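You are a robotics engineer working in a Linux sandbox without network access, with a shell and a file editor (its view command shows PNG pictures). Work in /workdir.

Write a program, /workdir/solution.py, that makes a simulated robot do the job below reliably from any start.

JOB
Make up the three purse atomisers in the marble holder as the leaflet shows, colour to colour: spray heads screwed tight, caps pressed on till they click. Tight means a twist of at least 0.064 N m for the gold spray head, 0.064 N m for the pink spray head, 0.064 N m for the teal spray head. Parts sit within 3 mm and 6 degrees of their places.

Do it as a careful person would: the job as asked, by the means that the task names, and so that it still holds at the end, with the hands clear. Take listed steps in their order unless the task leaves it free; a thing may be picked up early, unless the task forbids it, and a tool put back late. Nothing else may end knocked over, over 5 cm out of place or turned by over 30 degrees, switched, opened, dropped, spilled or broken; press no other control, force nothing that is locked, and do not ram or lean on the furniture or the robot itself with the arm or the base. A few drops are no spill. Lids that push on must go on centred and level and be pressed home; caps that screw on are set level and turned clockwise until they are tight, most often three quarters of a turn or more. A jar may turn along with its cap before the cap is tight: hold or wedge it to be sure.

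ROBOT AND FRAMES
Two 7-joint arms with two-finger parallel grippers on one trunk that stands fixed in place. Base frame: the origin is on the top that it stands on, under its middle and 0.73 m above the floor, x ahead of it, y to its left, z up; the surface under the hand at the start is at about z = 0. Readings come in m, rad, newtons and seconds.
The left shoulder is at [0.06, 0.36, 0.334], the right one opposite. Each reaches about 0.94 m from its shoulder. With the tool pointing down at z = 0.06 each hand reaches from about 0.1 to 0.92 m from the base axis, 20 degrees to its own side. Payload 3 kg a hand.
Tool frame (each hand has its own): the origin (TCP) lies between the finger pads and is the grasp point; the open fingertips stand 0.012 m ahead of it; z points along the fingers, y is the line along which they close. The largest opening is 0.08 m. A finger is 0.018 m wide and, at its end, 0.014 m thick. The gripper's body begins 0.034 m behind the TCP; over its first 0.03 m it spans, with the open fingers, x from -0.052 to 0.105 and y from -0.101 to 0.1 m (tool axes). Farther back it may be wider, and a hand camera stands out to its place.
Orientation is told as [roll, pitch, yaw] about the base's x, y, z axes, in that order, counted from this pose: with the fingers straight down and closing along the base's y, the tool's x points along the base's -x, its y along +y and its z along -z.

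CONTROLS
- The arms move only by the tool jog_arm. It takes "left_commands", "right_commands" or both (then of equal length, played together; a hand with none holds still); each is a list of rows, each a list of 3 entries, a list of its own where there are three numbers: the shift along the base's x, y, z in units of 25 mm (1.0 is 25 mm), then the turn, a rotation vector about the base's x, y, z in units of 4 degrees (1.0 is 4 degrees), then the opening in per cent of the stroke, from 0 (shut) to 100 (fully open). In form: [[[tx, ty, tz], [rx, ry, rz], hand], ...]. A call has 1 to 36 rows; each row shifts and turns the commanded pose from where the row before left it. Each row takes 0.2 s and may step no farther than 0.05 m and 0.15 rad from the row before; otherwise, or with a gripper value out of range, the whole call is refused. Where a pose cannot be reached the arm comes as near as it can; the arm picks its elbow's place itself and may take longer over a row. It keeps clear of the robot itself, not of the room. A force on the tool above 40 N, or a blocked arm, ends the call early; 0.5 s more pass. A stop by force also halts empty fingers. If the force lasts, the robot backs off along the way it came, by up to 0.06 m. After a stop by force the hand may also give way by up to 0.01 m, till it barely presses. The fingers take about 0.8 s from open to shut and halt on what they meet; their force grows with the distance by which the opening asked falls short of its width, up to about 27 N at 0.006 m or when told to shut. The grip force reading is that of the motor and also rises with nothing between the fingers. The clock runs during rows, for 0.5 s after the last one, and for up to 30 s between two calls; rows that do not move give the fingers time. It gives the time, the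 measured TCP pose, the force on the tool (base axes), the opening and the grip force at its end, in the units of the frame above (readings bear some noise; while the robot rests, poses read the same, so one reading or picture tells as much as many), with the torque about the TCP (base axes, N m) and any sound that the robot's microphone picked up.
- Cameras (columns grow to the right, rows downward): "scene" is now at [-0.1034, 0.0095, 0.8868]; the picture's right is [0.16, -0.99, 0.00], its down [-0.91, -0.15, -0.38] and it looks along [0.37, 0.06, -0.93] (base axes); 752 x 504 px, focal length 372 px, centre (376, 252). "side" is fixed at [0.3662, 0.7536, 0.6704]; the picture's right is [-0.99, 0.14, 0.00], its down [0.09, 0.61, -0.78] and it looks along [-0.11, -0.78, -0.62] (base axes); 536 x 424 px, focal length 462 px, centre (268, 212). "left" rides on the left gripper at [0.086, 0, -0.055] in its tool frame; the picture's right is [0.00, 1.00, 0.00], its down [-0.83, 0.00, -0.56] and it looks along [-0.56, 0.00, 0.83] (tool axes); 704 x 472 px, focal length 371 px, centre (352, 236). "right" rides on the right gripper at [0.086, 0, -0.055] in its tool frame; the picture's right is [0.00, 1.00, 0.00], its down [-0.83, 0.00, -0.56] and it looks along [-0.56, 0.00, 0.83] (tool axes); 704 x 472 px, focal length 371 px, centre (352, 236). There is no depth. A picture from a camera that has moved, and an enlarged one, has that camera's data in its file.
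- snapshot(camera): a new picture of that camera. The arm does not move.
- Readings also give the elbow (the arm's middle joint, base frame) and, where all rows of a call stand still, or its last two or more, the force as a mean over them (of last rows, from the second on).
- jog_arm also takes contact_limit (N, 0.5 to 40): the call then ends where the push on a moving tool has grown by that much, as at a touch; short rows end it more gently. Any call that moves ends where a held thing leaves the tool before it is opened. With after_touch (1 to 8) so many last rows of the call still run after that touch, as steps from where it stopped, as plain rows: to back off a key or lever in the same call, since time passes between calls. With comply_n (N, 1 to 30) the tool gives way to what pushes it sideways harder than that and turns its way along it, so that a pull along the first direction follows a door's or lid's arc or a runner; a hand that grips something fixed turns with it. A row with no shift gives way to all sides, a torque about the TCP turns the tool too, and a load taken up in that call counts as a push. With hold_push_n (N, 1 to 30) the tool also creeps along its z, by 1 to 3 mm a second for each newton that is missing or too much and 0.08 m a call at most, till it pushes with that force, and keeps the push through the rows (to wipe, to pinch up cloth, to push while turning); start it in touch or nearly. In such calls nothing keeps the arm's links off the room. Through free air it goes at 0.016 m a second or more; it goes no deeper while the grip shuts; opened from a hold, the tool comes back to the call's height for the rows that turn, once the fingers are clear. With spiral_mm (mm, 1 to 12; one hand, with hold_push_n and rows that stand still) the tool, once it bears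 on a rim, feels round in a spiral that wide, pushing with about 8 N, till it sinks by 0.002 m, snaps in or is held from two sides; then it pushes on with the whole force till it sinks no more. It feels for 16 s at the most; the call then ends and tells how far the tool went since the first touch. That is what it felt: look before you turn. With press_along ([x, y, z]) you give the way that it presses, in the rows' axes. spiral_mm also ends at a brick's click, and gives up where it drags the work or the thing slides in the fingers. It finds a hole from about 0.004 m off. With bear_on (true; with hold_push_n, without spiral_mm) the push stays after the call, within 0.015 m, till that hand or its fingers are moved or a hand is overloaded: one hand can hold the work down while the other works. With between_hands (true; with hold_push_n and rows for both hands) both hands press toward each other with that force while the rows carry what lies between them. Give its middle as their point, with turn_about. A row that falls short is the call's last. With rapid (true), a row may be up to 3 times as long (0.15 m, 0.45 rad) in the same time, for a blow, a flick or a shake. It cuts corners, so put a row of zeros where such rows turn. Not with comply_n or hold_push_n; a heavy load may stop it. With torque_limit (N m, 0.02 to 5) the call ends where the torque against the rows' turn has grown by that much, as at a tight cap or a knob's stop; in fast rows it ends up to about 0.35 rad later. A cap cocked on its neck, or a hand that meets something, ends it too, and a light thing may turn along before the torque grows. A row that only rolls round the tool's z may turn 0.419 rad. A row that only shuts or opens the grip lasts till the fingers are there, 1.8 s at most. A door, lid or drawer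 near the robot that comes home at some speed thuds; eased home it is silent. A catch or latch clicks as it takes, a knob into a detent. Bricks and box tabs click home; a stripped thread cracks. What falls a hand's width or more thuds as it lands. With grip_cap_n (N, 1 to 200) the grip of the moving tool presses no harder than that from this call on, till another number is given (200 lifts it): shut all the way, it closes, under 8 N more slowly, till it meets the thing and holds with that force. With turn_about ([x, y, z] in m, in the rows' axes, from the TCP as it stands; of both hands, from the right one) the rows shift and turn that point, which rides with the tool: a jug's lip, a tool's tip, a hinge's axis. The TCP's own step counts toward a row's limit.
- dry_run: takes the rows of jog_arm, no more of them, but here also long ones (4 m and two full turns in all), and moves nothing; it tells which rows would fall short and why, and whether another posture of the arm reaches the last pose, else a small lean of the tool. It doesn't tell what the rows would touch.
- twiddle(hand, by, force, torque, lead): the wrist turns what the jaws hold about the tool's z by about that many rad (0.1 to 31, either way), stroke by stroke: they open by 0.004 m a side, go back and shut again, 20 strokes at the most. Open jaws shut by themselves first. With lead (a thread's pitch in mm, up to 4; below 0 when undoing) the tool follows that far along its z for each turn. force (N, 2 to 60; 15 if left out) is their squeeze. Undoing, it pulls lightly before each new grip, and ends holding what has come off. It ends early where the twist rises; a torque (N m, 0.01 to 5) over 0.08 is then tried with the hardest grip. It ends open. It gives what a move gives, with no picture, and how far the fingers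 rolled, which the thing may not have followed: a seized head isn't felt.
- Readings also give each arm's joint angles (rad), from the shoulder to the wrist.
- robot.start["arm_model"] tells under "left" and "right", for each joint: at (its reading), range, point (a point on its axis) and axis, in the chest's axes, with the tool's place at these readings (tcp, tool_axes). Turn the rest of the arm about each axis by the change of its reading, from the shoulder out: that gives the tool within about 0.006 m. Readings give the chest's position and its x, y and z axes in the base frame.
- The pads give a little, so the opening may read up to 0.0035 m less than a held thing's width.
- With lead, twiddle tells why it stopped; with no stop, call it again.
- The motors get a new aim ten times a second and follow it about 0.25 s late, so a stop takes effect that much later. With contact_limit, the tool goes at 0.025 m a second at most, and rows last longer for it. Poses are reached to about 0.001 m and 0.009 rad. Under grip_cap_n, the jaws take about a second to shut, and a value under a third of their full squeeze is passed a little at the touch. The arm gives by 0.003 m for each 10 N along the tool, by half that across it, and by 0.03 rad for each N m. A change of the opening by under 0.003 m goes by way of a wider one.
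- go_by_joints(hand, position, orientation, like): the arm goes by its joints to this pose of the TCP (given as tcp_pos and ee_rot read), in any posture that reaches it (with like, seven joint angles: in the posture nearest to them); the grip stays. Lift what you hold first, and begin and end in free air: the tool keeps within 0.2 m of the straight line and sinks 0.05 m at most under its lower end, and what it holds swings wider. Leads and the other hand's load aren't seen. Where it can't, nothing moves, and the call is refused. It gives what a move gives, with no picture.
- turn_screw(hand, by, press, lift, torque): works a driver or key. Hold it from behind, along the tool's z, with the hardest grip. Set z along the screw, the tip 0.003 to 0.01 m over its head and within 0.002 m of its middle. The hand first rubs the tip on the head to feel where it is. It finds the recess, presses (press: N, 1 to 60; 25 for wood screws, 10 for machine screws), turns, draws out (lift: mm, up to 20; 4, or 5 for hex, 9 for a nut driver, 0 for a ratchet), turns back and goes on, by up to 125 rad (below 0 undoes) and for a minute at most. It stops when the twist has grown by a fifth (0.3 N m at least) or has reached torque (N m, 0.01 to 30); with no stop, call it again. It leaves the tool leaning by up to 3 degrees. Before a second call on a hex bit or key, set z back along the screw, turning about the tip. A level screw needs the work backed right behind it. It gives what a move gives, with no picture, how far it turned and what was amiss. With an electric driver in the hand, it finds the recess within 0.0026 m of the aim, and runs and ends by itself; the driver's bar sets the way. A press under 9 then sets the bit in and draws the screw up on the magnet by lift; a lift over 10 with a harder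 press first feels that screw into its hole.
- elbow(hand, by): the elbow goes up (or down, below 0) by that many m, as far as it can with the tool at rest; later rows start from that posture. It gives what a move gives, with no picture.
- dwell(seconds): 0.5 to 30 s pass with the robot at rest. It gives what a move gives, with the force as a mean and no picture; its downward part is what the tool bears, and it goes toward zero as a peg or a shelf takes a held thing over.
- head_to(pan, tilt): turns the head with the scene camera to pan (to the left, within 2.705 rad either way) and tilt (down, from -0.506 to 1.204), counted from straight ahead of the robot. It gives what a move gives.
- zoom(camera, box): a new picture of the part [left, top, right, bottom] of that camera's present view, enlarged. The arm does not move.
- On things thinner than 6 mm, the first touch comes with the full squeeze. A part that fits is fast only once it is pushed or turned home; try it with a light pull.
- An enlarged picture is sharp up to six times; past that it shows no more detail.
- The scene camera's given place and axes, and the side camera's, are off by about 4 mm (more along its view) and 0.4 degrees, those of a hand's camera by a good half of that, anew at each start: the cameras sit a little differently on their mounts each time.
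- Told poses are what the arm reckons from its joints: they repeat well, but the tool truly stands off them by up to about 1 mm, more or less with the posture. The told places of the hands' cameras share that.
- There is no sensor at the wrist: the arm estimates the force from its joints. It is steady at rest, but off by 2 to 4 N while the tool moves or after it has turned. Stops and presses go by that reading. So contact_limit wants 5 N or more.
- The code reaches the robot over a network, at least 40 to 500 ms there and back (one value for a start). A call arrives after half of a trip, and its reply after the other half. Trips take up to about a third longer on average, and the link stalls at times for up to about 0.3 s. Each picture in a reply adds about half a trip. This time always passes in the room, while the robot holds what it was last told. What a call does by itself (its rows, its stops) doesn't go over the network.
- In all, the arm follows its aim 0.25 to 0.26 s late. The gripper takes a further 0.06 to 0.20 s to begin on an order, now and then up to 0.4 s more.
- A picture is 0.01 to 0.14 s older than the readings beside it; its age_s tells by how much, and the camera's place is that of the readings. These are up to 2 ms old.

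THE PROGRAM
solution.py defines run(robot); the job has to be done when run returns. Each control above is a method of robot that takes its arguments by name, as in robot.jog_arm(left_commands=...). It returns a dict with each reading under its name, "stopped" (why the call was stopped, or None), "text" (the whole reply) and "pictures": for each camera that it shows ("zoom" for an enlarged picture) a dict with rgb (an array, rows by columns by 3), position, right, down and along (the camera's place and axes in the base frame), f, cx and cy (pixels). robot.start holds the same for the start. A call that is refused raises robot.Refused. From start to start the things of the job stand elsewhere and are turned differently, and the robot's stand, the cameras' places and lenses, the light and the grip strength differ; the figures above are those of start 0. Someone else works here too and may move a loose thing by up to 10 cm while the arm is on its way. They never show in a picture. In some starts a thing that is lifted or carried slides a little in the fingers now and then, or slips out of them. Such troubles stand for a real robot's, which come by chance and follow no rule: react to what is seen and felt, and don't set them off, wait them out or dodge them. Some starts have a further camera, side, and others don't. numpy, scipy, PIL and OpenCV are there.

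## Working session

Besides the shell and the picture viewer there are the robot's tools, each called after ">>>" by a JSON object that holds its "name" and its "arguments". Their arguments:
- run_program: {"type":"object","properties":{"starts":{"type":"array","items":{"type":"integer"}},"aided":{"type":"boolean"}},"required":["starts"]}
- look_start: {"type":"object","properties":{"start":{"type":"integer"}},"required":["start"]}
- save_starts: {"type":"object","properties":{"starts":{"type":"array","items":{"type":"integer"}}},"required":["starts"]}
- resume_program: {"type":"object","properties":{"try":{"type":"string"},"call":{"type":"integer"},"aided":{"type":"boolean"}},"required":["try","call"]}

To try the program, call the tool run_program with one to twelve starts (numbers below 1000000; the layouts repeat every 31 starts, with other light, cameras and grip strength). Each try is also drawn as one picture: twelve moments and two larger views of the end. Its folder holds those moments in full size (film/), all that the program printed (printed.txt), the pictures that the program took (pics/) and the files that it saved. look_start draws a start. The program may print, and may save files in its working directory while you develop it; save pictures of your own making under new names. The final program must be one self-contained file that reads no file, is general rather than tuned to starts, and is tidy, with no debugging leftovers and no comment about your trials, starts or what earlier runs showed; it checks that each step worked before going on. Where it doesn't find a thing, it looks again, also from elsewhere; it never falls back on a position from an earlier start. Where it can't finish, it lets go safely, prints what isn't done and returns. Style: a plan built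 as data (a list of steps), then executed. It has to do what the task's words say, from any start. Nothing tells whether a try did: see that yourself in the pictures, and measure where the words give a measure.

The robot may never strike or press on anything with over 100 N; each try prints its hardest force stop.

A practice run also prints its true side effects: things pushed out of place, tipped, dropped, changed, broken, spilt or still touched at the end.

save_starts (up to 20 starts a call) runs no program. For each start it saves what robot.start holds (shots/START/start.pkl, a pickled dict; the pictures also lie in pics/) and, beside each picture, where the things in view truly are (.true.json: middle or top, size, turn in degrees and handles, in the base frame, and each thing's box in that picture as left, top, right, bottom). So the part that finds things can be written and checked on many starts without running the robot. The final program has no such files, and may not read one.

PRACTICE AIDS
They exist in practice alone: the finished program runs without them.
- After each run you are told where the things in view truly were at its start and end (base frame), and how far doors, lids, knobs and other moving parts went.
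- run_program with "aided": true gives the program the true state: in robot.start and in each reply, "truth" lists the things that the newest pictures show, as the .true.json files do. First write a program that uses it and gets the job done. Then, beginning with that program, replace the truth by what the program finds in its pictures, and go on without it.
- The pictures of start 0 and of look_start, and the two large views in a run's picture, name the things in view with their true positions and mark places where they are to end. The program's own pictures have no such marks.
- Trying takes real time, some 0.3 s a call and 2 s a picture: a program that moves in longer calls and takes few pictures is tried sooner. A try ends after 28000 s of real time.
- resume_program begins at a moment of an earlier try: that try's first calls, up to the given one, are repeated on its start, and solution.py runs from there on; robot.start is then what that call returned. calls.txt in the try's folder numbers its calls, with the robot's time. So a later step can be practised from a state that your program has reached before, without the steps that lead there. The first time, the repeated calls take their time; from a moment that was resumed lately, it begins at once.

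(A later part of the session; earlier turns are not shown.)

```bash
cd /workdir; cat src/a_head.py src/b_shapes.py src/e_arm.py
```

```text
"""Makes up three purse atomisers in the marble holder: cases, refills, spray heads, caps.

Shapes of the things are fitted to outlines in the pictures.  The holder serves as the target
on which the cameras are calibrated.  Every move is checked against the model of the table.
"""
import itertools
import re
from dataclasses import dataclass, replace
from functools import cache, cached_property

import cv2
import numpy as np
from scipy.spatial import ConvexHull
from scipy.spatial.transform import Rotation

MM = 0.001
DEG = np.pi / 180
UP = np.array([0.0, 0.0, 1.0])
COLOURS = ("gold", "pink", "teal")


class Trouble(Exception):
    """A step did not go as planned."""


class Slipped(Trouble):
    """A part has left the fingers."""


# ---------------------------------------------------------------- poses (4 x 4 matrices)

def shift(*xyz):
    pose = np.eye(4)
    pose[:3, 3] = np.hstack(xyz)
    return pose


def turn(*rotvec):
    pose = np.eye(4)
    pose[:3, :3] = cv2.Rodrigues(np.hstack(rotvec).astype(float))[0]
    return pose


def inverse(pose):
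    return np.linalg.inv(pose)


def carry(pose, points):
    """Points carried along by a pose, or by a stack of poses."""
    points = np.asarray(points, float)
    if points.ndim == 1:
        return pose[..., :3, :3] @ points + pose[..., :3, 3]
    return points @ np.swapaxes(pose[..., :3, :3], -1, -2) + pose[..., None, :3, 3]


def nudge(six):
    """The pose made of a shift and a rotation vector."""
    return shift(six[:3]) @ turn(six[3:])


def raised(poses, rise):
    poses = np.array(poses)
    poses[..., 2, 3] += rise
    return poses


def turn_between(start, end):
    """Rotation vector, in base axes, from one pose's orientation to the other's."""
    change = end[..., :3, :3] @ np.swapaxes(start[..., :3, :3], -1, -2)
    return Rotation.from_matrix(change).as_rotvec()


def length(vectors):
    return np.linalg.norm(vectors, axis=-1)


def tilt(pose):
    return np.arccos(np.clip(pose[2, 2], -1, 1))


def heading(vector):
    return np.arctan2(vector[1], vector[0])


FINGERS_DOWN = turn(0, np.pi, 0)


# ---------------------------------------------------------------- shapes of the things

class Patch:
    """A flat convex mark on a face that looks along the thing's z axis (or against it)."""
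    solid = False

    def __init__(self, paint, corners, facing=1):
        self.paint, self.corners, self.facing = paint, np.asarray(corners, float), facing


class Solid:
    """A convex body with a paint."""
    solid = True

    def __init__(self, paint, corners):
        self.paint, self.corners = paint, corners
        self.planes = np.unique(ConvexHull(corners).equations.round(7), axis=0)
        self.faces = self.planes[np.abs(self.planes[:, :3]).max(axis=1) > 0.999]       # the large flat ones

    def entry(self, eye, points):
        """Where the rays from eye enter the body (1 is at their point; inf if they miss)."""
        rate = (points - eye) @ self.planes[:, :3].T
        rate[np.abs(rate) < 1e-12] = 1e-12
        share = -(self.planes[:, :3] @ eye + self.planes[:, 3]) / rate
        enters = np.where(rate < 0, share, 0).max(axis=1)
        leaves = np.where(rate > 0, share, np.inf).min(axis=1)
        return np.where(enters < leaves, enters, np.inf)


class Block(Solid):
    """A box from its extents in mm, with bevelled edges, set in a frame."""

    def __init__(self, paint, x, y, z, bevel=0.0, frame=np.eye(4)):
        extents = np.array([x, y, z]) * MM
        self.half = np.abs(extents[:, 1] - extents[:, 0]) / 2
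        middle = frame @ shift(extents.mean(axis=1))
        self.inward = inverse(middle)
        signs = np.array(list(itertools.product((-1, 1), repeat=3)))
        corners = np.vstack([signs * (self.half - bevel * MM * (1 - axis)) for axis in np.eye(3)])
        super().__init__(paint, carry(middle, np.unique(corners, axis=0)))

    def distance(self, points):
        over = np.abs(carry(self.inward, points)) - self.half
        return length(np.maximum(over, 0)) + np.minimum(over.max(axis=-1), 0)


class Drum(Solid):
    """A cylinder about the z axis from its measures in mm, with bevelled rims."""

    def __init__(self, paint, radius, low, high, low_bevel=0.0, high_bevel=0.0):
        self.radius, self.low, self.high = radius * MM, low * MM, high * MM
        rings = [circle(radius - low_bevel, low), circle(radius, low + low_bevel),
                 circle(radius, high - high_bevel), circle(radius - high_bevel, high)]
        super().__init__(paint, np.unique(np.vstack(rings), axis=0))

    def distance(self, points):
        out = length(points[..., :2]) - self.radius
        past = np.maximum(self.low - points[..., 2], points[..., 2] - self.high)
        return np.hypot(np.maximum(out, 0), np.maximum(past, 0)) + np.minimum(np.maximum(out, past), 0)


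def circle(radius, z, count=36):
    angles = np.arange(count) * 2 * np.pi / count
    return np.c_[radius * np.cos(angles), radius * np.sin(angles), np.full(count, z)] * MM


def oblong(x, y, width, depth, z):
    return np.array([[x + a * width / 2, y + b * depth / 2, z] for a in (-1, 1) for b in (-1, 1)]) * MM


SOCKETS = {"gold": (-62, 8), "pink": (0, 8), "teal": (62, 8)}
SHEET = turn(-30 * DEG, 0, 0)


@cache
def shape_of(kind, colour=None):
    """The pieces of a thing; its origin is the middle of its underside."""
    if kind == "case":
        return (Block(colour, (-13.83, 13.83), (-13.83, 13.83), (0, 59.9), 1.1),
                Drum("silver", 12, 59.9, 70, 0, 0.5), Patch("hollow", circle(10.1, 70)))
    if kind == "refill":
        return Drum("amber", 8.42, 0, 70.5, 0.8), Drum("silver", 8.3, 70.5, 80.1, 0, 1.1), Drum(None, 2, 80.1, 84)
    if kind == "head":
        return (Drum(colour, 15, 0, 11.6, 0.4, 1), Drum(colour, 11.3, 11.6, 32.1, 0, 1.1),
                Drum("black", 6.8, 32.1, 44.3, 0, 1.1))
    if kind == "cap":
        return (Drum(colour, 15, 0, 37, 0.4, 1),)
    if kind == "holder":
        return (Block(None, (-100, 100), (-42, 42), (0, 30)),
                *(Patch("hollow", oblong(x, y, 29, 29, 30)) for x, y in SOCKETS.values()),
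                *(Patch(name, oblong(x, -24, 30, 16, 30.2)) for name, (x, _) in SOCKETS.items()))
    if kind == "board":
        return (Block("wood", (-85, 85), (-85, 85), (0, 16)),)
    if kind == "leaflet":
        return (Block(None, (-213, 213), (-4, 12), (0, 305), frame=SHEET),
                Block(None, (-150, 150), (120, 195), (0, 200)))
    if kind == "mast":
        return (Drum(None, 50, 0, 75), Block(None, (-90, 80), (-26, 26), (75, 110)),
                Block(None, (-22, 22), (-22, 22), (0, 850), 8, shift(0, 0, 0.1) @ turn(0, -13 * DEG, 0)))
    if kind == "arm foot":      # with the room that the robot keeps round it
        return Block(None, (-155, 20), (-97, 97), (0, 60)), Drum(None, 101.5, 0, 155), Drum(None, 70, 155, 205)
    return (Block(None, (-30, 30), (-80, 80), (-100, -30)),)      # an obstacle, where a hand was stopped


def fingers_shape(opening):
    """The two fingers in the tool's frame, a little enlarged."""
    gap = opening / MM / 2
    return [block for side in (-1, 1) for block in (
        Block(None, (-10.5, 10.5), (side * (gap - 1), side * (gap + 17)), (-8, 13.5)),
        Block(None, (-12, 12), (side * (gap + 6), side * (gap + 28)), (-34, -8)))]


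class Thing:
    """Something on the table, or in a hand, at a pose."""

    def __init__(self, kind, colour, pose, shape=None):
        self.kind, self.colour, self.pose = kind, colour, pose
        self.view = None        # the picture in which it was found
        self.shape = shape or shape_of(kind, colour)
        self.solids = [piece for piece in self.shape if piece.solid]
        self.corners = np.vstack([piece.corners for piece in self.solids])
        self.own_middle = (self.corners.min(axis=0) + self.corners.max(axis=0)) / 2
        self.radius = length(self.corners - self.own_middle).max()

    @property
    def middle(self):
        return carry(self.pose, self.own_middle)

    def distance(self, points):
        points = carry(inverse(self.pose), points)
        return np.min([piece.distance(points) for piece in self.solids], axis=0)

    def hides(self, eye, points, paints):
        """Which points of an outline lie behind this thing, or before a piece of their own paint."""
        rays = points - eye
        near = length(np.cross(rays, self.middle - eye)) < self.radius * length(rays)
        hidden, inward = np.zeros(len(points), bool), inverse(self.pose)
        for piece in self.solids if near.any() else ():
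            entry = piece.entry(carry(inward, eye), carry(inward, points[near]))
            hidden[near] |= entry < np.where(paints[near] == piece.paint, np.inf, 1)
        return hidden


# ---------------------------------------------------------------- the arms

HAND_CAMERA = np.array([[0, -0.8275, -0.5614, 0.086], [1, 0, 0, 0], [0, -0.5614, 0.8275, -0.055], [0, 0, 0, 1]])
STROKE = 0.08
UNTWISTED = np.array([9, 9, 2.2, 9, 2.2, 9, 9])     # the joints are not used beyond this


def balls(xs, ys, zs, radius):
    """A grid of balls from measures in mm, as rows of x, y, z, radius."""
    return np.array(list(itertools.product(xs, ys, zs, [radius]))) * MM


def hand_balls(opening):
    """Balls that fill the fingers, the palm, the cameras and the flange, in the tool's frame."""
    gap = opening / MM / 2

    def both(*ys):
        return [side * (gap + y) for side in (-1, 1) for y in ys]

    return np.vstack([
        balls((-5.5, 0, 5.5), both(3.5, 12), (-3, 8.5), 3.5), balls((-4, 4), both(14), (-11,), 6),
        balls((-3, 3), both(18.5), (-21, -30), 8), balls((-11, 11), np.linspace(-93, 93, 19), (-42,), 8),
        balls((0,), np.linspace(-78, 78, 9), (-62,), 26), balls((0,), np.linspace(-74, 74, 7), (-85,), 31),
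        balls((-46, -35), (-10, 0, 10), (-49, -62, -77), 7), balls((89,), (-5, 5), (-66,), 19),
        balls((66,), (0,), (-78,), 10), balls((46,), (0,), (-86,), 12),
        balls((0,), (-55, 0, 55), (-135,), 46)])


def load_balls(part, grasp):
    """Balls that fill a part, in the frame of the tool that holds it."""
    radius, height = length(part.corners[:, :2]).max(), part.corners[:, 2].max()
    along = np.linspace(0.7 * radius, height - 0.7 * radius, 6)
    return np.c_[carry(grasp, along[:, None] * UP), np.full(len(along), radius)]


def swept(hand, angles):
    """The hand's balls at all these angles of roll."""
    return np.vstack([np.c_[carry(turn(0, 0, angle), hand[:, :3]), hand[:, 3]] for angle in angles])


class Chain:
    """Kinematics of one arm; all methods take stacks of postures."""

    def __init__(self, model, chest):
        self.at, self.axes = np.array(model["at"]), np.array(model["axis"])
        self.axes /= length(self.axes)[:, None]
        self.low, self.high = np.clip(np.array(model["range"]).T, -UNTWISTED, UNTWISTED)
        self.points = np.array(model["point"]) + chest
        self.tool = shift(np.array(model["tcp"]) + chest)
        self.tool[:3, :3] = Rotation.from_matrix(np.array(model["tool_axes"]).T).as_matrix()
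        self.cross = np.array([np.cross(np.eye(3), axis) for axis in self.axes])
        _, shoulder, upper, elbow, _, wrist, flange = self.points
        forearm = self.axes[4] * np.sign(self.axes[4] @ (elbow - wrist))
        back = -self.tool[:3, 2]
        body = [(1, shoulder - drop * UP, 0.062) for drop in (0.08, 0.15)]
        body += [(1, shoulder + side * self.axes[1], 0.062) for side in (-0.075, -0.025, 0.025, 0.075)]
        body += [(2, shoulder + share * (upper - shoulder), 0.066) for share in (0.25, 0.45, 0.65, 0.85)]
        body += [(3, elbow + side * self.axes[3], 0.062) for side in (-0.055, 0, 0.055)]
        body += [(4, wrist + way * forearm, 0.06) for way in (0.34, 0.28, 0.22)]
        body += [(5, wrist + way * forearm + side * out * self.axes[5], 0.045)
                 for side in (-1, 1) for way, out in ((0.16, 0.045), (0.11, 0.065), (0.06, 0.075), (0, 0.08))]
        body += [(6, wrist, 0.058)] + [(6, flange + way * back, 0.05) for way in (0.06, 0.1, 0.145)]
        self.ball_links, self.ball_points, self.ball_radii = (np.array(column) for column in zip(*body))

    def links(self, q):
        """How far each of the eight links has moved from the model's posture."""
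        angles = (q - self.at)[..., None, None]
        turns = np.eye(3) + np.sin(angles) * self.cross + (1 - np.cos(angles)) * (self.cross @ self.cross)
        links = np.tile(np.eye(4), (len(q), 8, 1, 1))
        links[:, 1:, :3, :3] = turns
        links[:, 1:, :3, 3] = self.points - (turns @ self.points[..., None])[..., 0]
        for k in range(2, 8):
            links[:, k] = links[:, k - 1] @ links[:, k]
        return links

    def tool_poses(self, q):
        return self.links(q)[:, 7] @ self.tool

    def ball_centres(self, q):
        links = self.links(q)[:, self.ball_links]
        return (links[..., :3, :3] @ self.ball_points[..., None])[..., 0] + links[..., :3, 3]

    def slack(self, q):
        """How far the posture is from the nearest end of a joint's range."""
        return np.minimum(q - self.low, self.high - q).min(axis=-1)

    def strain(self, q):
        """Per joint, the dislike of twisted links and of the ends of the range."""
        return (np.array([0.02, 0.05, 0.15, 0, 0.1, 0, 0]) * q ** 2
                + np.exp((self.low - q) / 0.15) + np.exp((q - self.high) / 0.15))

    def solve(self, goals, q, rounds=12, easing=0):
        """Postures near q for the tool poses, and which of them get there.

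        The first `easing` rounds also move the elbow toward less strain.
        """
        for k in range(rounds + easing):
            links = self.links(q)
            tool = links[:, 7] @ self.tool
            axes = (links[:, :7, :3, :3] @ self.axes[..., None])[..., 0]
            points = (links[:, :7, :3, :3] @ self.points[..., None])[..., 0] + links[:, :7, :3, 3]
            rates = np.concatenate([np.cross(axes, tool[:, None, :3, 3] - points), 0.3 * axes], axis=2)
            jacobian = rates.transpose(0, 2, 1)
            miss = np.c_[goals[..., :3, 3] - tool[:, :3, 3], 0.3 * turn_between(tool, goals)]
            ease = np.clip((self.strain(q - 0.01) - self.strain(q + 0.01)) * 15, -0.15, 0.15) * (k < easing)
            damping = (1e-5 + 0.05 * length(miss) ** 2)[:, None, None] * np.eye(6)
            step = ease + (rates @ np.linalg.solve(jacobian @ rates + damping,
                                                   miss[..., None] - jacobian @ ease[..., None]))[..., 0]
            step /= np.maximum(1, np.abs(step).max(axis=1, keepdims=True) / 0.4)
            q = np.clip(q + step, self.low, self.high)
        return q, (length(miss) < 0.3 * MM) & (self.slack(q) > 0.04)


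class Arm:
    """One arm: its newest readings and its plain moves."""

    def __init__(self, robot, side):
        self.robot, self.side = robot, side
        self.chain = Chain(robot.start["arm_model"][side], np.array(robot.start["chest position"]))
        self.lens = View(robot.start["pictures"][side])
        self.mount, self.white = np.eye(4), np.ones(3)
        self.held = self.grasp = None       # the part in the fingers, and its pose in the tool's frame
        self.heard_click = False
        self.read(robot.start)
        self.asked = self.opening

    def read(self, reply):
        def reading(name):
            return np.array(reply[f"{self.side}_{name}"], float)

        spin = Rotation.from_euler("xyz", reading("ee_rot")).as_rotvec()
        self.pose = shift(reading("tcp_pos")) @ turn(spin) @ FINGERS_DOWN
        self.q, self.opening = reading("joint angles"), float(reading("opening"))
        self.heard_click |= bool(re.search("heard:.*(snap|click)", reply["text"]))
        if self.held and (self.opening < 8 * MM or "left the tool" in reply["text"]):
            self.held = None
            raise Slipped("the part has slipped out of the fingers")
        if self.held:
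            self.held.pose = self.pose @ self.grasp
        return reply

    def hold(self, part):
        """Notes that the part, at its present pose, rides with the tool."""
        self.held, self.grasp = part, inverse(self.pose) @ part.pose

    def balls(self):
        """Balls that fill the hand and what it holds, in the tool's frame."""
        hand = hand_balls(max(self.opening, self.asked))
        return np.vstack([hand, load_balls(self.held, self.grasp)]) if self.held else hand

    def row(self, step=(0, 0, 0), spin=(0, 0, 0)):
        return [[float(v) / 0.025 for v in step], [float(v) / (4 * DEG) for v in spin],
                float(np.clip(100 * self.asked / STROKE, 0, 100))]

    def rows(self, start, goal, stride=0.025):
        """Rows along the straight line between two tool poses."""
        step, spin = goal[:3, 3] - start[:3, 3], turn_between(start, goal)
        count = int(max(length(step) / stride, length(spin) / 0.12)) + 1
        return [self.row(step / count, spin / count)] * count

    def play(self, rows, **options):
        for first in range(0, len(rows), 36):
            reply = self.read(self.robot.jog_arm(**{f"{self.side}_commands": rows[first:first + 36]}, **options))
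            if reply["stopped"]:
                break
        return reply

    def jog(self, goal, stride=0.025, **options):
        return self.play(self.rows(self.pose, goal, stride) + [self.row()], **options)

    def can_reach(self, goal):
        verdict = self.robot.dry_run(**{f"{self.side}_commands": self.rows(self.pose, goal, 0.012)[:36]})["text"]
        if "would fall short" in verdict: print(verdict)  #DBG
        return "would fall short" not in verdict

    def settle(self, goal):
        """Goes to a nearby pose from a little above, since the arm ignores very small steps."""
        above = raised(goal, 3 * MM)
        for _ in range(3):
            self.play(self.rows(self.pose, above) + self.rows(above, goal, 1.6 * MM) + [self.row()])
            if length(goal[:2, 3] - self.pose[:2, 3]) < 0.35 * MM:
                break

    def feel_down(self, way, limit=8, stride=5 * MM):
        """Goes straight down until the way ends or a push is felt; gives the way left over."""
        goal = raised(self.pose, -way)
        self.jog(goal, stride, contact_limit=limit)
        return self.pose[2, 3] - goal[2, 3]

    def sink(self, depth):
        """Lowers a held part gently, going on after a touch while it sinks; gives the depth left."""
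        while depth > 1.5 * MM:
            before, depth = depth, self.feel_down(depth + 3 * MM, 7, 2.5 * MM) - 3 * MM
            if before - depth < 1.5 * MM:
                break
        return depth

    def set_fingers(self, opening, **options):
        self.asked = opening
        return self.play([self.row()] * 2, **options)

    def swing(self, q):
        """Goes to the posture by the joints or, where that is refused, along the tool's way to it."""
        way = self.chain.tool_poses(np.linspace(self.q, q, 12))
        angles = Rotation.from_matrix((way[-1] @ FINGERS_DOWN)[:3, :3]).as_euler("xyz")
        try:
            return self.read(self.robot.go_by_joints(hand=self.side, position=way[-1, :3, 3].tolist(),
                                                     orientation=angles.tolist(), like=q.tolist()))
        except self.robot.Refused:
            print("! refused", self.side, q.round(2), self.q, sys.exc_info()[1])  #DBG
            rows = [row for start, end in zip([self.pose, *way[1:]], way[1:]) for row in self.rows(start, end)]
            return self.play(rows + [self.row()])

    def stray(self, q):
        """How far the arm's links are from where they would be in that posture."""
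        centres = self.chain.ball_centres(np.array([q, self.q]))[:, self.chain.ball_links > 1]
        return max(length(centres[0] - centres[1]).max(), 0.1 * abs(q[6] - self.q[6]))

    def look(self, points=None, margin=0.0):
        """A picture from the hand, enlarged round the points if there are any."""
        if points is None:
            picture = self.robot.snapshot(camera=self.side)["pictures"][self.side]
        else:
            seen = carry(inverse(self.pose @ HAND_CAMERA @ self.mount), points)
            flat = self.lens.flatten(np.vstack([seen - (margin, margin, 0), seen + (margin, margin, 0)]))
            picture = self.robot.zoom(camera=self.side, box=box_round(flat, self.lens.size))["pictures"]["zoom"]
        camera = dict(zip(("right", "down", "along", "position"), (self.pose @ HAND_CAMERA)[:3].T))
        fingers = Thing("fingers", None, self.pose, fingers_shape(self.opening))
        return View({**picture, **camera}, self.mount, self.white, [fingers])


def box_round(pixels, size, most=4):
    """A box in a picture's proportions round the pixels, to be enlarged at most so many times."""
    low, high = pixels.min(axis=0) - 12, pixels.max(axis=0) + 12
    half = np.clip(((high - low) / size).max(), 1 / most, 1) * size / 2
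    middle = np.clip((low + high) / 2, half, size - half)
    return [int(v) for v in np.r_[middle - half, middle + half]]
```

```bash
cd /workdir; cat src/f_cell.py src/g_survey.py
```

```text
# ---------------------------------------------------------------- the table, and moves that keep clear of it

# Resting postures with the hand beside the table; they differ in how the shoulder is turned.
PARKED = np.array([[0.1, -0.6, -0.65, 2.3, -0.35, 1.5, 0], [0.6, -0.8, -0.9, 2.2, -0.55, 1.6, 0],
                   [1.1, -0.8, -1.1, 2.1, -0.6, 1.6, 0], [-0.4, -0.5, -0.25, 2.3, -0.15, 1.45, 0]])
NEAREST_WALL = 0.655
WALL_FITTINGS = 0.07        # how far window frames and the like may stand out, higher up


@dataclass
class Station:
    """A tool pose that an arm reaches straight down from a posture above it."""
    arm: Arm
    tool: np.ndarray
    above: np.ndarray
    parked: np.ndarray      # the other arm's posture meanwhile
    cost: float
    number: int             # which of the proposed tool poses it is
    grip: np.ndarray = None     # the tool's pose on the part that it takes
    pull: np.ndarray = None     # or the way along which it drags the part


class Cell:
    """The two arms and what is known of the things on the table."""

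    def __init__(self, robot):
        self.robot = robot
        self.arms = [Arm(robot, "left"), Arm(robot, "right")]
        self.fixtures = [Thing("mast", None, np.eye(4))]
        self.fixtures += [Thing("arm foot", None, shift(arm.chain.points[0, :2], 0)) for arm in self.arms]
        self.holder = self.leaflet = None
        self.boards, self.loose = [], []
        self.stacks = {colour: [] for colour in COLOURS}       # the parts fitted so far
        self.barred = []        # stations that an arm could not get to
        self.random = np.random.default_rng(0)

    def fitted(self):
        return [part for stack in self.stacks.values() for part in stack]

    def carried(self):
        return [arm.held for arm in self.arms if arm.held]

    def seat(self, kind, colour):
        """The pose at which a part of that kind is set into the holder."""
        return self.holder.pose @ shift(np.array(SOCKETS[colour]) * MM, MEASURES[kind].seat)

    def place_holder(self, pose):
        """Notes the holder's pose; the parts in it go along."""
        for part in self.fitted():
            part.pose = pose @ inverse(self.holder.pose) @ part.pose
        self.holder = Thing("holder", None, pose)

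    def filled_holder(self):
        """The shape of the holder with the parts in it."""
        inward = inverse(self.holder.pose)
        pieces = [Solid(piece.paint if piece.paint in COLOURS else None, carry(inward @ part.pose, piece.corners))
                  for part in self.fitted() for piece in part.solids]
        return [*self.holder.shape, *pieces]

    def things(self, *but):
        everything = [*self.fixtures, self.holder, self.leaflet, *self.boards, *self.loose, *self.fitted()]
        return [thing for thing in everything if thing and thing not in but]

    def room(self, centres, radii, but=()):
        """For each set of balls, its least distance to the table, the room's bounds and the things."""
        x, y, z = np.moveaxis(centres, -1, 0)
        wall = max(NEAREST_WALL, self.leaflet.pose[0, 3] + 0.18 if self.leaflet else 0)
        wall -= np.clip(z + radii - 0.25, 0, WALL_FITTINGS)
        least = np.min([z + 2 * MM, wall - x, x + 0.4, 0.85 - np.abs(y)], axis=0) - radii
        for thing in self.things(*but):
            near = length(centres - thing.middle) < thing.radius + radii + 0.03
            if near.any():
                gaps = thing.distance(centres[near]) - np.broadcast_to(radii, near.shape)[near]
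                least[near] = np.minimum(least[near], gaps)
        return np.minimum(least.min(axis=-1), 0.03)

    def freedom(self, points, part):
        """How far the points are from all things but the part, and from the edge of the work area."""
        x, y = points[..., 0], points[..., 1]
        return np.min([x, 0.66 - x, 0.46 - np.abs(y), *(thing.distance(points) for thing in self.things(part))], axis=0)

    def hand_room(self, tools, hand, but=()):
        return self.room(carry(tools, hand[:, :3]), hand[:, 3], but)

    def arm_room(self, arm, q, others):
        """The links' least distance to things and robot, per posture and posture of the other arm."""
        def whole(arm, q):
            hand = np.vstack([balls((0,), (-70, 0, 70), (-70,), 40), balls((89,), (0,), (-66,), 22),
                              balls((0,), (0,), (-10,), 40), balls((0,), (-50, 50), (-135,), 46)])
            centres = np.concatenate([arm.chain.ball_centres(q), carry(arm.chain.tool_poses(q), hand[:, :3])], axis=1)
            return centres, np.r_[arm.chain.ball_radii, hand[:, 3]], np.r_[arm.chain.ball_links, [7] * len(hand)]

        def gap(first, first_radii, second, second_radii):
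            apart = length(first[:, :, None] - second[:, None]) - first_radii[:, None] - second_radii
            return apart.min(axis=(1, 2))

        centres, radii, links = whole(arm, q)
        other_centres = whole(self.other(arm), others)[0]
        outer, inner, moving = links >= 6, links <= 2, (links >= 2) & (links <= 6)
        own = np.minimum(self.room(centres[:, moving], radii[moving]),
                         gap(centres[:, outer], radii[outer], centres[:, inner], radii[inner]))
        return np.column_stack([np.minimum(own, gap(centres, radii, other[None], radii + 11 * MM))
                                for other in other_centres])

    def other(self, arm):
        return self.arms[1 - self.arms.index(arm)]

    def postures(self, arm, tools):
        """Postures that reach the tool poses, with the number of the pose that each one reaches."""
        seeds = np.array([[0, bend, twist, 2.3, 0, 1.0, roll] for roll in (-2.4, 0.8)
                          for bend, twist in ((0, 0), (-0.9, 1.4), (-0.9, -1.4), (0.9, 1.4), (0.9, -1.4))])
        which = np.repeat(np.arange(len(tools)), len(seeds))
        q = np.tile(seeds, (len(tools), 1))
        way = tools[which, :3, 3] - arm.chain.points[0]
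        q[:, 0] = heading(way.T) * arm.chain.axes[0, 2] - q[:, 2]
        q, reached = arm.chain.solve(tools[which], q, rounds=6, easing=34)
        return q[reached], which[reached]

    def rises(self, tools, hand):
        """How far the hand must go up from each tool pose to be higher than all the parts."""
        highest = max([0.09] + [carry(part.pose, part.corners)[:, 2].max() for part in self.loose + self.fitted()])
        lowest = (carry(tools, hand[:, :3])[..., 2] - hand[:, 3]).min(axis=-1)
        return np.maximum(highest + 0.02 - lowest, 0)

    def stations(self, arms, tools, hand, rises, costs=0, but=()):
        """The tool poses that can be reached straight down from so far above, the best first."""
        room = self.hand_room(tools, hand, but)
        for share in np.linspace(0, 1, 11)[1:]:
            clear = room > 3 * MM
            room[clear] = np.minimum(room[clear], self.hand_room(raised(tools, share * rises)[clear], hand, but))
        costs = np.asarray(costs) + 8 * MM / np.maximum(room, MM)
        chosen = [k for k in np.argsort(costs) if room[k] > 3 * MM][:60]
        found = []
        for arm in arms if chosen else ():
            q, which = self.postures(arm, tools[chosen])
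            which = np.array(chosen)[which]
            worst = np.zeros((len(q), len(PARKED)))
            for share in np.linspace(0, 1, 5) if len(q) else ():
                q, reached = arm.chain.solve(raised(tools, share * rises)[which], q, rounds=5)
                gap = self.arm_room(arm, q, PARKED)
                cost = arm.chain.strain(q).sum(axis=1)[:, None] + 12 * MM / np.maximum(gap, MM)
                worst = np.maximum(worst, np.where(reached[:, None] & (gap > 3 * MM), cost, np.inf))
            worst += 0.2 * (np.abs(PARKED[:, 0] - self.other(arm).q[0]) > 0.2) + 0.05 * np.abs(PARKED[:, 0])
            for k in np.unique(which[np.isfinite(worst.min(axis=1))]):
                options = np.where(which[:, None] == k, worst, np.inf)
                best, parked = np.unravel_index(options.argmin(), options.shape)
                found.append(Station(arm, tools[k], q[best], PARKED[parked], costs[k] + options.min(), k))
        return sorted(filter(self.allows, found), key=lambda station: station.cost)

    def way_is_clear(self, arm, start, end):
        """Whether the straight way in the joints keeps as high and as clear as its ends allow."""
        q = np.linspace(start, end, int(np.abs(end - start).max() / 0.04) + 3)
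        tools, hand = arm.chain.tool_poses(q), arm.balls()
        rises = self.rises(tools, hand)
        if rises.max() > max(rises[0], rises[-1]) + 8 * MM or rises[-1] > 0.03:
            return False
        room = np.minimum(self.hand_room(tools, hand), self.arm_room(arm, q, self.other(arm).q[None])[:, 0])
        return room.min() > min(12 * MM, room[0] - MM, max(room[-1] - MM, 2 * MM))

    def routes(self, arm, goal):
        """Clear lists of postures that lead to the goal, the simplest first."""
        def lifted(q, rise):
            return arm.chain.solve(raised(arm.chain.tool_poses(q[None]), rise), q[None])[0][0]

        def candidates():
            halfway = (arm.q + goal) / 2
            yield []
            for rise in (0.03, 0.08, 0.16):
                yield [lifted(halfway, rise)]
            for rise in (0.06, 0.15):
                yield [lifted(arm.q, rise), lifted(goal, rise)]
            yield [PARKED[0]]
            for spread in np.linspace(0.2, 0.9, 80):
                detour = np.clip(self.random.normal(halfway, spread), arm.chain.low + 0.15, arm.chain.high - 0.15)
                yield [detour]
                yield [lifted(arm.q, 0.08), detour, lifted(goal, 0.08)]

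        for stops in candidates():
            if all(self.way_is_clear(arm, a, b) for a, b in zip([arm.q, *stops], [*stops, goal])):
                yield [*stops, goal]

    def travel(self, arm, goal):
        """Takes the arm up and then to the posture through free air; tells whether it got there."""
        rise = self.rises(arm.pose, arm.balls())
        if rise > 3 * MM:
            arm.jog(raised(arm.pose, rise), 0.015)
        for _ in range(4):
            stops = [arm.q, *next(self.routes(arm, goal), [])]
            legs = [q for start, end in zip(stops, stops[1:])
                    for q in np.linspace(start, end, int(np.abs(end - start)[:6].max() / 1.3) + 2)[1:]]
            for q in legs:
                before = arm.q
                if re.search("passed its limit|blocked", arm.swing(q)["text"]):
                    self.fixtures.append(Thing("obstacle", None, arm.pose))
                    arm.swing(before)
                    raise Trouble(f"the {arm.side} arm met something on its way")
                if arm.stray(q) > 0.05:
                    print("! strayed", arm.side, arm.stray(q), q.round(2), arm.q)  #DBG
                    break
            else:
                return bool(legs)
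        return False

    def park(self, arm, posture=PARKED[0]):
        """Takes the arm to a resting posture; if need be, the other arm makes way first."""
        if np.abs(arm.q - posture)[:6].max() < 0.15 or self.travel(arm, posture):
            return
        if not (self.travel(self.other(arm), PARKED[0]) and self.travel(arm, posture)):
            raise Trouble(f"the {arm.side} arm finds no way to its resting place")

    def park_both(self, posture=PARKED[0]):
        for arm in sorted(self.arms, key=lambda arm: abs(arm.pose[1, 3])):
            self.park(arm, posture)

    def go_above(self, stations):
        """Goes above the first station from which the arm can really come down, if there is one."""
        for station in itertools.islice(filter(self.allows, stations), 10):
            arm = station.arm
            self.park(self.other(arm), station.parked)
            if self.travel(arm, station.above) and arm.can_reach(station.tool):
                return station
            print("! barred", arm.side, six(station.tool @ FINGERS_DOWN), station.above.round(2))  #DBG
            self.barred.append(station)
        return None

    def allows(self, station):
        """Whether no station like this one has proved to be out of reach."""
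        return not any(other.arm is station.arm and length((other.tool - station.tool)[:3, 3]) < 6 * MM
                       and length(turn_between(other.tool, station.tool)) < 10 * DEG for other in self.barred)


# ---------------------------------------------------------------- looking over the table

KINDS = ("case", "refill", "head", "cap")


def part_key(kind, colour):
    return kind, None if kind == "refill" else colour


class Survey:
    """Keeps the cell's model of the table up to date, and calibrates the cameras."""

    def __init__(self, cell):
        self.cell, self.robot = cell, cell.robot
        self.lens = View(self.robot.start["pictures"]["scene"])
        self.mount = np.eye(4)
        self.view, self.calibrated = None, False

    def overview(self, times, near=0.05, far=0.62):
        """The table from the head's camera, put together from pictures enlarged so many times."""
        size = self.lens.size
        tile = size // times
        flat = self.lens.pixels([[x, y, 0] for x in (near, far) for y in (-0.48, 0.48)])
        counts = np.minimum(np.ceil(np.ptp(flat, axis=0) / tile).astype(int), times)
        corner = np.clip((flat.min(axis=0) + flat.max(axis=0) - counts * tile) / 2, 0, size - counts * tile)
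        rows = []
        for row in range(counts[1]):
            boxes = [np.r_[low, low + tile] for low in corner.astype(int) + [tile * (k, row) for k in range(counts[0])]]
            rows.append([self.robot.zoom(camera="scene", box=box.tolist())["pictures"]["zoom"] for box in boxes])
        rgb = np.vstack([np.hstack([picture["rgb"] for picture in row]) for row in rows])
        return View(dict(rows[0][0], rgb=rgb), self.mount, white_of(rgb))

    def find_furnishings(self, times):
        """Finds the leaflet and the holder in a new overview; gives the overview's paint maps."""
        cell = self.cell
        cell.park_both()
        self.view = view = self.overview(times)
        maps = paint_maps(view)
        leaflet = find_leaflet(view, maps)
        if not leaflet:
            raise Trouble("the leaflet is not to be seen")
        beside = ~covered(view, [leaflet], 0)
        pose, score = find_holder(view, {paint: where * beside for paint, where in maps.items()},
                                  [colour for colour in COLOURS if cell.stacks[colour]])
        if self.calibrated:
            fits = [fit_pose(cell.filled_holder(), guess, [view], guess, FLAT, reach * MM)
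                    for guess, reach in ((cell.holder.pose, 4), (pose, 6), (pose, 20))]
            pose, (score,) = max(fits, key=lambda fit: fit[1])
            print("holder fits", [fit[1] for fit in fits])  #DBG
        if score < (0.4 if self.calibrated else 0.6):
            raise Trouble("the holder is not to be seen")
        cell.leaflet = leaflet
        cell.place_holder(pose)
        return maps

    def calibrate_hand(self, arm):
        """Finds the hand camera's mount and the holder's pose from views with the wrist rolled."""
        cell, holder = self.cell, self.cell.holder
        rolls = (arm.chain.low[6] + arm.chain.high[6]) / 2 + np.array([2.0, 0, -2.0])
        hand = swept(hand_balls(STROKE), np.arange(0, 6.2, 0.4))
        offsets = np.array(list(itertools.product((0, -0.04, 0.04), (0, -0.04, 0.04), (0, 0.04, 0.08))))
        tools = np.array([shift(holder.middle + offset + 0.125 * UP) @ FINGERS_DOWN for offset in offsets])
        stations = cell.stations([arm], tools, hand, 0, 10 * length(offsets))
        views = []
        for roll in rolls:
            if not stations or not cell.travel(arm, np.r_[stations[0].above[:6], roll]):
                raise Trouble(f"the {arm.side} hand cannot look at the holder")
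            views.append(arm.look(carry(holder.pose, oblong(0, -4, 180, 80, 30))))
        arm.white = white_of(np.vstack([view.rgb for view in views]))
        for view in views:
            view.white = arm.white
        x, shares = fit_from_afar(
            holder.shape, views,
            lambda x: [inverse(view.told @ nudge(x[6:])) @ holder.pose @ nudge(x[:6]) for view in views],
            (*FLAT, *[3 * MM] * 3, *[0.3 * DEG] * 3))
        print("calib", arm.side, six(nudge(x[:6])), six(nudge(x[6:])), np.round(shares, 2))  #DBG
        if min(shares) < 0.6:
            raise Trouble("the holder is not where it was seen")
        holder.pose, arm.mount = holder.pose @ nudge(x[:6]), nudge(x[6:])
        compare(holder)  #DBG
        cell.park(arm)

    def calibrate(self):
        for arm in self.cell.arms:
            if not self.cell.leaflet and arm.pose[0, 3] > 0.35:
                arm.jog(raised(arm.pose, 0.04))
                arm.jog(shift(min(0.5 - arm.pose[0, 3], 0), 0, 0.42 - arm.pose[2, 3]) @ arm.pose, 0.04)
        self.find_furnishings(2)
        for arm in self.cell.arms:
            self.calibrate_hand(arm)
        holder = self.cell.holder
        flat = self.lens.pixels(carry(holder.pose, holder.corners))
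        picture = self.robot.zoom(camera="scene", box=box_round(flat, self.lens.size, 6))["pictures"]["zoom"]
        view = View(picture, white=self.view.white)
        x, shares = fit_from_afar(holder.shape, [view], lambda x: [inverse(view.told @ nudge(x)) @ holder.pose],
                                  (4 * MM, 4 * MM, 8 * MM, *[0.4 * DEG] * 3))
        print("calib scene", six(nudge(x)), shares)  #DBG
        if shares[0] < 0.5:
            raise Trouble("the holder is not where it was seen")
        self.mount, self.calibrated = nudge(x), True

    def missing(self):
        cell = self.cell
        wanted = [part_key(kind, colour) for kind in KINDS for colour in COLOURS]
        for part in cell.loose + cell.fitted() + cell.carried():
            wanted.remove((part.kind, part.colour))
        return wanted

    def add_parts(self, view, maps):
        cell = self.cell
        labels = Thing("labels", None, cell.holder.pose,
                       [Block(None, (x - 14, x + 14), (-31, -17), (29, 30)) for x, _ in SOCKETS.values()])
        drawings = Thing("drawings", None, cell.leaflet.pose,
                         [Block(None, (-205, 205), (0, 1), (25, 290), frame=SHEET)])
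        known = [labels, drawings, *cell.fitted(), *cell.loose, *cell.carried()]
        cell.loose += find_parts(view, maps, self.missing(), known, [cell.holder, *cell.boards])
        for t in cell.loose: t.view is view and compare(t, f"{t.merit:.2f}")  #DBG
        show(view, [cell.holder, *cell.loose], "over" if view is self.view else "search", cell.things())  #DBG

    def renew(self):
        """Finds everything anew, from other places if need be."""
        cell = self.cell
        hidden = [part.middle for part in cell.loose]
        maps = self.find_furnishings(4)
        compare(cell.holder)  #DBG
        cell.boards, cell.loose = find_boards(self.view, maps), []
        self.add_parts(self.view, maps)
        if self.missing():
            print("! searching", self.missing())  #DBG
            cell.park_both(PARKED[1])
            view = self.overview(4, -0.12, 0.72)
            self.add_parts(view, paint_maps(view))
        hidden = [place for place in hidden if all(length(place - part.middle) > 0.02 for part in cell.loose)]
        for place in [*hidden, *itertools.product((0.3, 0.1, 0.5), (0, -0.2, 0.2, -0.38, 0.38), [0])]:
            if self.missing():
                self.look_at(np.array(place), 0.24)

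    def look_at(self, place, width, axis=UP, forget=None):
        """Looks for missing parts round a place with an empty hand, along the axis if that is level."""
        cell = self.cell
        tools = np.array([shift(place[:2], height) @ turn(0, 0, yaw * DEG) @ FINGERS_DOWN @ shift(0.06, 0, 0)
                          for yaw in range(0, 360, 20) for height in (0.17, 0.22)])
        station = cell.go_above(cell.stations([arm for arm in cell.arms if not arm.held], tools,
                                              hand_balls(STROKE), 0, -8 * np.abs(tools[:, :3, 0] @ axis)))
        print("! look at", place.round(2), bool(station))  #DBG
        if station:
            view = station.arm.look(place + oblong(0, 0, width / MM, width / MM, 0))
            cell.loose = [part for part in cell.loose if part is not forget]
            self.add_parts(view, paint_maps(view))

    def find(self, kind, colour, closely):
        """The loose parts of that kind and colour.  A cap's ends must have been told apart."""
        def known():
            return [part for part in self.cell.loose if (part.kind, part.colour) == part_key(kind, colour)]

        for part in known():
            plain = min(tilt(part.pose), abs(tilt(part.pose) - 90 * DEG)) < 4 * DEG
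            if closely or kind == "cap" and not (plain and abs(facing(part, part.view)) > 0.4):
                self.look_at(part.middle, 0.12, part.pose[:3, 2], forget=part)
        if not known():
            raise Trouble(f"the {kind} is not to be seen")
        return known()
```

```bash
cd /workdir; cat src/h_grips.py
```

```text
# ---------------------------------------------------------------- choosing grips

@dataclass(frozen=True)
class Measures:
    """How a kind of part is gripped, and where it goes."""
    grip: float             # height of the pads' middle on the part, when gripped from above
    slant_grip: float       # the same for a slanting grip
    seat: float             # height of its underside over the table when it is set in
    mouth: float            # height at which its underside begins to enter
    slack: float            # how far above the seat it may be let go
    base: int               # what it is aligned with: 0 the holder, 1 the case, 3 the head
    most_lean: float        # degrees that the fingers may be off its axis when it is set in


MEASURES = {"case": Measures(0.047, 0.046, 0.008, 0.030, 0.003, 0, 20),
            "refill": Measures(0.073, 0.071, 0.012, 0.078, 0.016, 1, 55),
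            "head": Measures(0.023, 0.0265, 0.071, 0.096, 0.002, 1, 55),
            "cap": Measures(0.024, 0.022, 0.080, 0.1125, 0.005, 3, 55)}
PADS = 3 * MM           # their middle lies so far ahead of the tool's origin
FITTING_LEANS = (0, 10, 20, -15, 30, 47, 40, 55, 25, 35)        # the seat stays in the camera's view
CARRYING_LEANS = (0, 180, *(side * lean for lean in (20, 30, 35, 40, 47, 55, 70, 90, 110, 125, 135, 145, 155)
                            for side in (1, -1)))
SET_DOWN_TILTS = {"case": (0, 90), "refill": (0, 90), "head": (0, 101), "cap": (0, 90, 108)}


def grip_at(height, lean, spin=0):
    """The tool's pose in a part's frame; a positive lean brings the camera toward its underside."""
    return turn(0, 0, spin * DEG) @ shift(0, 0, height) @ turn(0, -lean * DEG, 0) @ FINGERS_DOWN @ shift(0, 0, -PADS)


def grips_on(kind, leans):
    """Grips square to a part's axis, each with its cost.  A case can be taken by its round neck, too."""
    measures, grips = MEASURES[kind], []
    for rank, lean in enumerate(leans):
        height = measures.grip if lean == 0 else measures.slant_grip if abs(lean) < 120 else 12 * MM
        if kind in ("case", "refill") and 60 < abs(lean) < 120:
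            grips += [(rank / 2 + 3, grip_at(end, lean)) for end in (0.012, height + 0.005)]
            height = 0.035
        grips.append((rank / 2, grip_at(height, lean)))
        if kind == "case" and abs(lean) <= 20:
            grips += [(rank / 2 + 4, grip_at(0.07 + abs(lean) * 0.1 * MM, lean, spin)) for spin in range(0, 90, 15)]
    return grips


def skew_grips(kind):
    """Grips aslant or end to end, each with its cost; they only serve to move a lying part."""
    skews = {"case": (15,), "refill": (15, 30, 45), "head": range(15, 91, 15), "cap": (15, 30, 45, 60, 90)}[kind]
    heights = {"case": (0.015, 0.035, 0.05), "refill": (0.015, 0.04, 0.065)}.get(kind, (0.019,))
    grips = []
    for skew, side, way, lean, height in itertools.product(skews, (1, -1), (90, -90), (0, -22, 22, 42), heights):
        grip = grip_at(height, way) @ turn(0, 0, side * skew * DEG) @ turn(0, lean * DEG, 0)
        if kind == "cap" and skew == 90:        # on the rim, since a pad would jam in the hollow
            grip = grip @ shift(side * 9 * MM, 0, 0)
        grips.append((14 + skew % 90 / 10 + abs(lean) / 20, grip))
    return grips


def touches_on(part):
    """Tool poses with the shut fingertips on top of a lying part, each with its cost."""
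    top = carry(part.pose, part.corners)[:, 2].max()
    spots = load_balls(part, part.pose)[:5:2, :3]
    touches = []
    for spot, yaw, lean, roll in itertools.product(spots, range(0, 360, 90), (0, 20, -20, -40), (0, 20, -20)):
        tool = turn(0, 0, heading(part.pose[:, 2]) + yaw * DEG) @ turn(roll * DEG, lean * DEG, 0) @ FINGERS_DOWN
        lowest_corner = carry(tool, (-9 * MM * np.sign(lean), -14 * MM * np.sign(roll), 12 * MM))
        touches.append(((abs(lean) + abs(roll) + yaw % 180 / 9) / 10 + 50 * length(spot - part.middle),
                        shift(np.r_[spot[:2], top] - lowest_corner) @ tool))
    return touches


def opening_for(part, grip):
    """An opening that leaves a little room on both sides of the part."""
    between = balls((-11, 0, 11), range(-45, 46), range(-18, 15, 4), 0)[:, :3]
    inside = between[part.distance(carry(part.pose @ grip, between)) < 0.5 * MM]
    return min(2 * np.abs(inside[:, 1]).max(initial=0) + 10 * MM, STROKE)


def tools_on(kind, poses, grip):
    """Tool poses with that grip on a part at any of the poses, the fingers closing about level."""
    spins = [turn(0, 0, spin * DEG) for spin in range(0, 360, 90 if kind == "case" else 15)]
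    tools = (np.array(poses)[:, None] @ np.array(spins) @ grip).reshape(-1, 4, 4)
    return tools[(tools[:, 2, 2] < 0.05) & (np.abs(tools[:, 2, 1]) < 0.45)]


class Grips:
    """Finds grips with which an arm can both take a part and put it down."""

    def __init__(self, cell):
        self.cell = cell

    def stations(self, arms, part, poses, grip, but, load=None):
        """Stations for a part at any of the poses.  Near the table the grip may be a little higher."""
        tools = tools_on(part.kind, poses, grip)
        if not len(tools):
            return []
        low = carry(tools @ inverse(grip), 0.025 * UP)[:, 2] < 0.024
        tools = np.vstack([tools, *(raised(tools[low], rise * MM) for rise in (2.5, 5, 6.5))])
        costs = np.r_[np.zeros(len(low)), np.repeat((1, 2, 3.5), low.sum())] + 8 * np.abs(tools[:, 2, 1])
        hand = hand_balls(opening_for(part, grip))
        rises = self.cell.rises(tools, hand if load is None else load)
        return self.cell.stations(arms, tools, hand, rises, costs, but)

    def ways(self, part, sources, targets, grips, but, target_but):
        """Stations at the sources whose arm and grip also serve a target, the best first."""
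        found = []
        for cost, grip in sorted(grips, key=lambda pair: pair[0]):
            if not targets or found and found[0].cost < 3 + cost:
                break
            takes = self.stations(self.cell.arms, part, sources, grip, [part, *but])
            arms = [arm for arm in self.cell.arms if any(take.arm is arm for take in takes)]
            puts = self.stations(arms, part, targets, grip, [part, *target_but]) if arms else []
            put_costs = {put.arm: put.cost for put in reversed(puts)}
            found += [replace(take, grip=grip, cost=take.cost + put_costs[take.arm] + cost)
                      for take in takes if take.arm in put_costs]
            found.sort(key=lambda take: take.cost)
        return found

    def fitting_ways(self, part, colour, poses=None, but=()):
        cell = self.cell
        grips = grips_on(part.kind, [lean for lean in FITTING_LEANS if lean <= MEASURES[part.kind].most_lean])
        return self.ways(part, poses or [part.pose], [cell.seat(part.kind, colour)], grips,
                         but, [*but, *cell.stacks[colour]])

    def resting_poses(self, part, lean):
        """Poses with that tilt in which the part could be set down elsewhere, where the table is freest."""
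        grid = np.array(list(itertools.product(np.arange(0.18, 0.5, 0.02), np.arange(-0.34, 0.36, 0.02), [0.03])))
        free = np.minimum(self.cell.freedom(grid, part), length(grid - part.middle))
        poses = []
        for _ in range(4):
            spot = grid[free.argmax()]
            free = np.minimum(free, length(grid - spot))
            for yaw in range(0, 360 if lean else 90 if part.kind == "case" else 30, 30):
                pose = turn(0, 0, yaw * DEG) @ turn(0, lean * DEG, 0)
                poses.append(shift(spot[:2], -carry(pose, part.corners)[:, 2].min()) @ pose)
        return poses

    def handy_poses(self, part, colour, poses):
        """The best of the poses from which the part can be fitted or, failing that, stood up."""
        takes = self.fitting_ways(part, colour, poses)
        if not takes and tilt(poses[0]) > 45 * DEG:
            takes = self.ways(part, poses, self.resting_poses(part, 0), grips_on(part.kind, (70, 55, -70)), (), ())
        return [take.tool @ inverse(take.grip) for take in takes[:16]]

    def carrying_ways(self, part, colour=None, but=()):
        """Stations to take the part from, and poses to set it down in: upright if that can be.

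        With a colour, poses are preferred from which it can go on to that atomiser.
        """
        slope = tilt(part.pose) / DEG
        grips = grips_on(part.kind, sorted(CARRYING_LEANS, key=lambda lean: abs(abs(lean) - slope)))
        grips += skew_grips(part.kind) if 50 < slope < 130 else []
        free = [self.resting_poses(part, lean) for lean in SET_DOWN_TILTS[part.kind]]
        handy = (self.handy_poses(part, colour, poses) for poses in free if colour)
        for targets in itertools.chain(handy, free):
            takes = self.ways(part, [part.pose], targets, grips, but, ())
            if takes:
                return takes, targets
        return None

    def dragging_ways(self, part):
        """Stations for shut fingers on top of a lying part, from which it can be drawn onto freer ground."""
        cell, hand, touches = self.cell, hand_balls(0), touches_on(part)
        filling, shares = load_balls(part, part.pose)[:, :3], np.linspace(0, 1, 7)
        sideways = (0, -30, 30, -60, 60) if part.kind == "case" else (0, -18, 18)       # round parts roll
        pulls = balls(range(-120, 121, 30), sideways, (0,), 0)[:, :3]
        options = []
        for pull in carry(turn(0, 0, heading(part.pose[:, 2])), pulls):
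            free = np.minimum(cell.freedom(filling + shares[:, None, None] * pull, part), 0.07)
            gain = free[-1].mean() - free[0].mean()
            if gain > 3 * MM and free.min() > min(free[0].min(), part.middle[2]) - 2 * MM:
                way = np.array([shift(share * pull) for share in shares])
                options += [(tool, pull, cost + 20 * length(pull) - 150 * gain) for cost, tool in touches
                            if cell.hand_room(way @ tool, hand, [part]).min() > MM]
        if not options:
            return []
        tools, pulls, costs = (np.array(column) for column in zip(*options))
        stations = cell.stations(cell.arms, tools, hand, cell.rises(tools, hand), costs, [part])
        return [replace(station, pull=pulls[station.number]) for station in stations]
```

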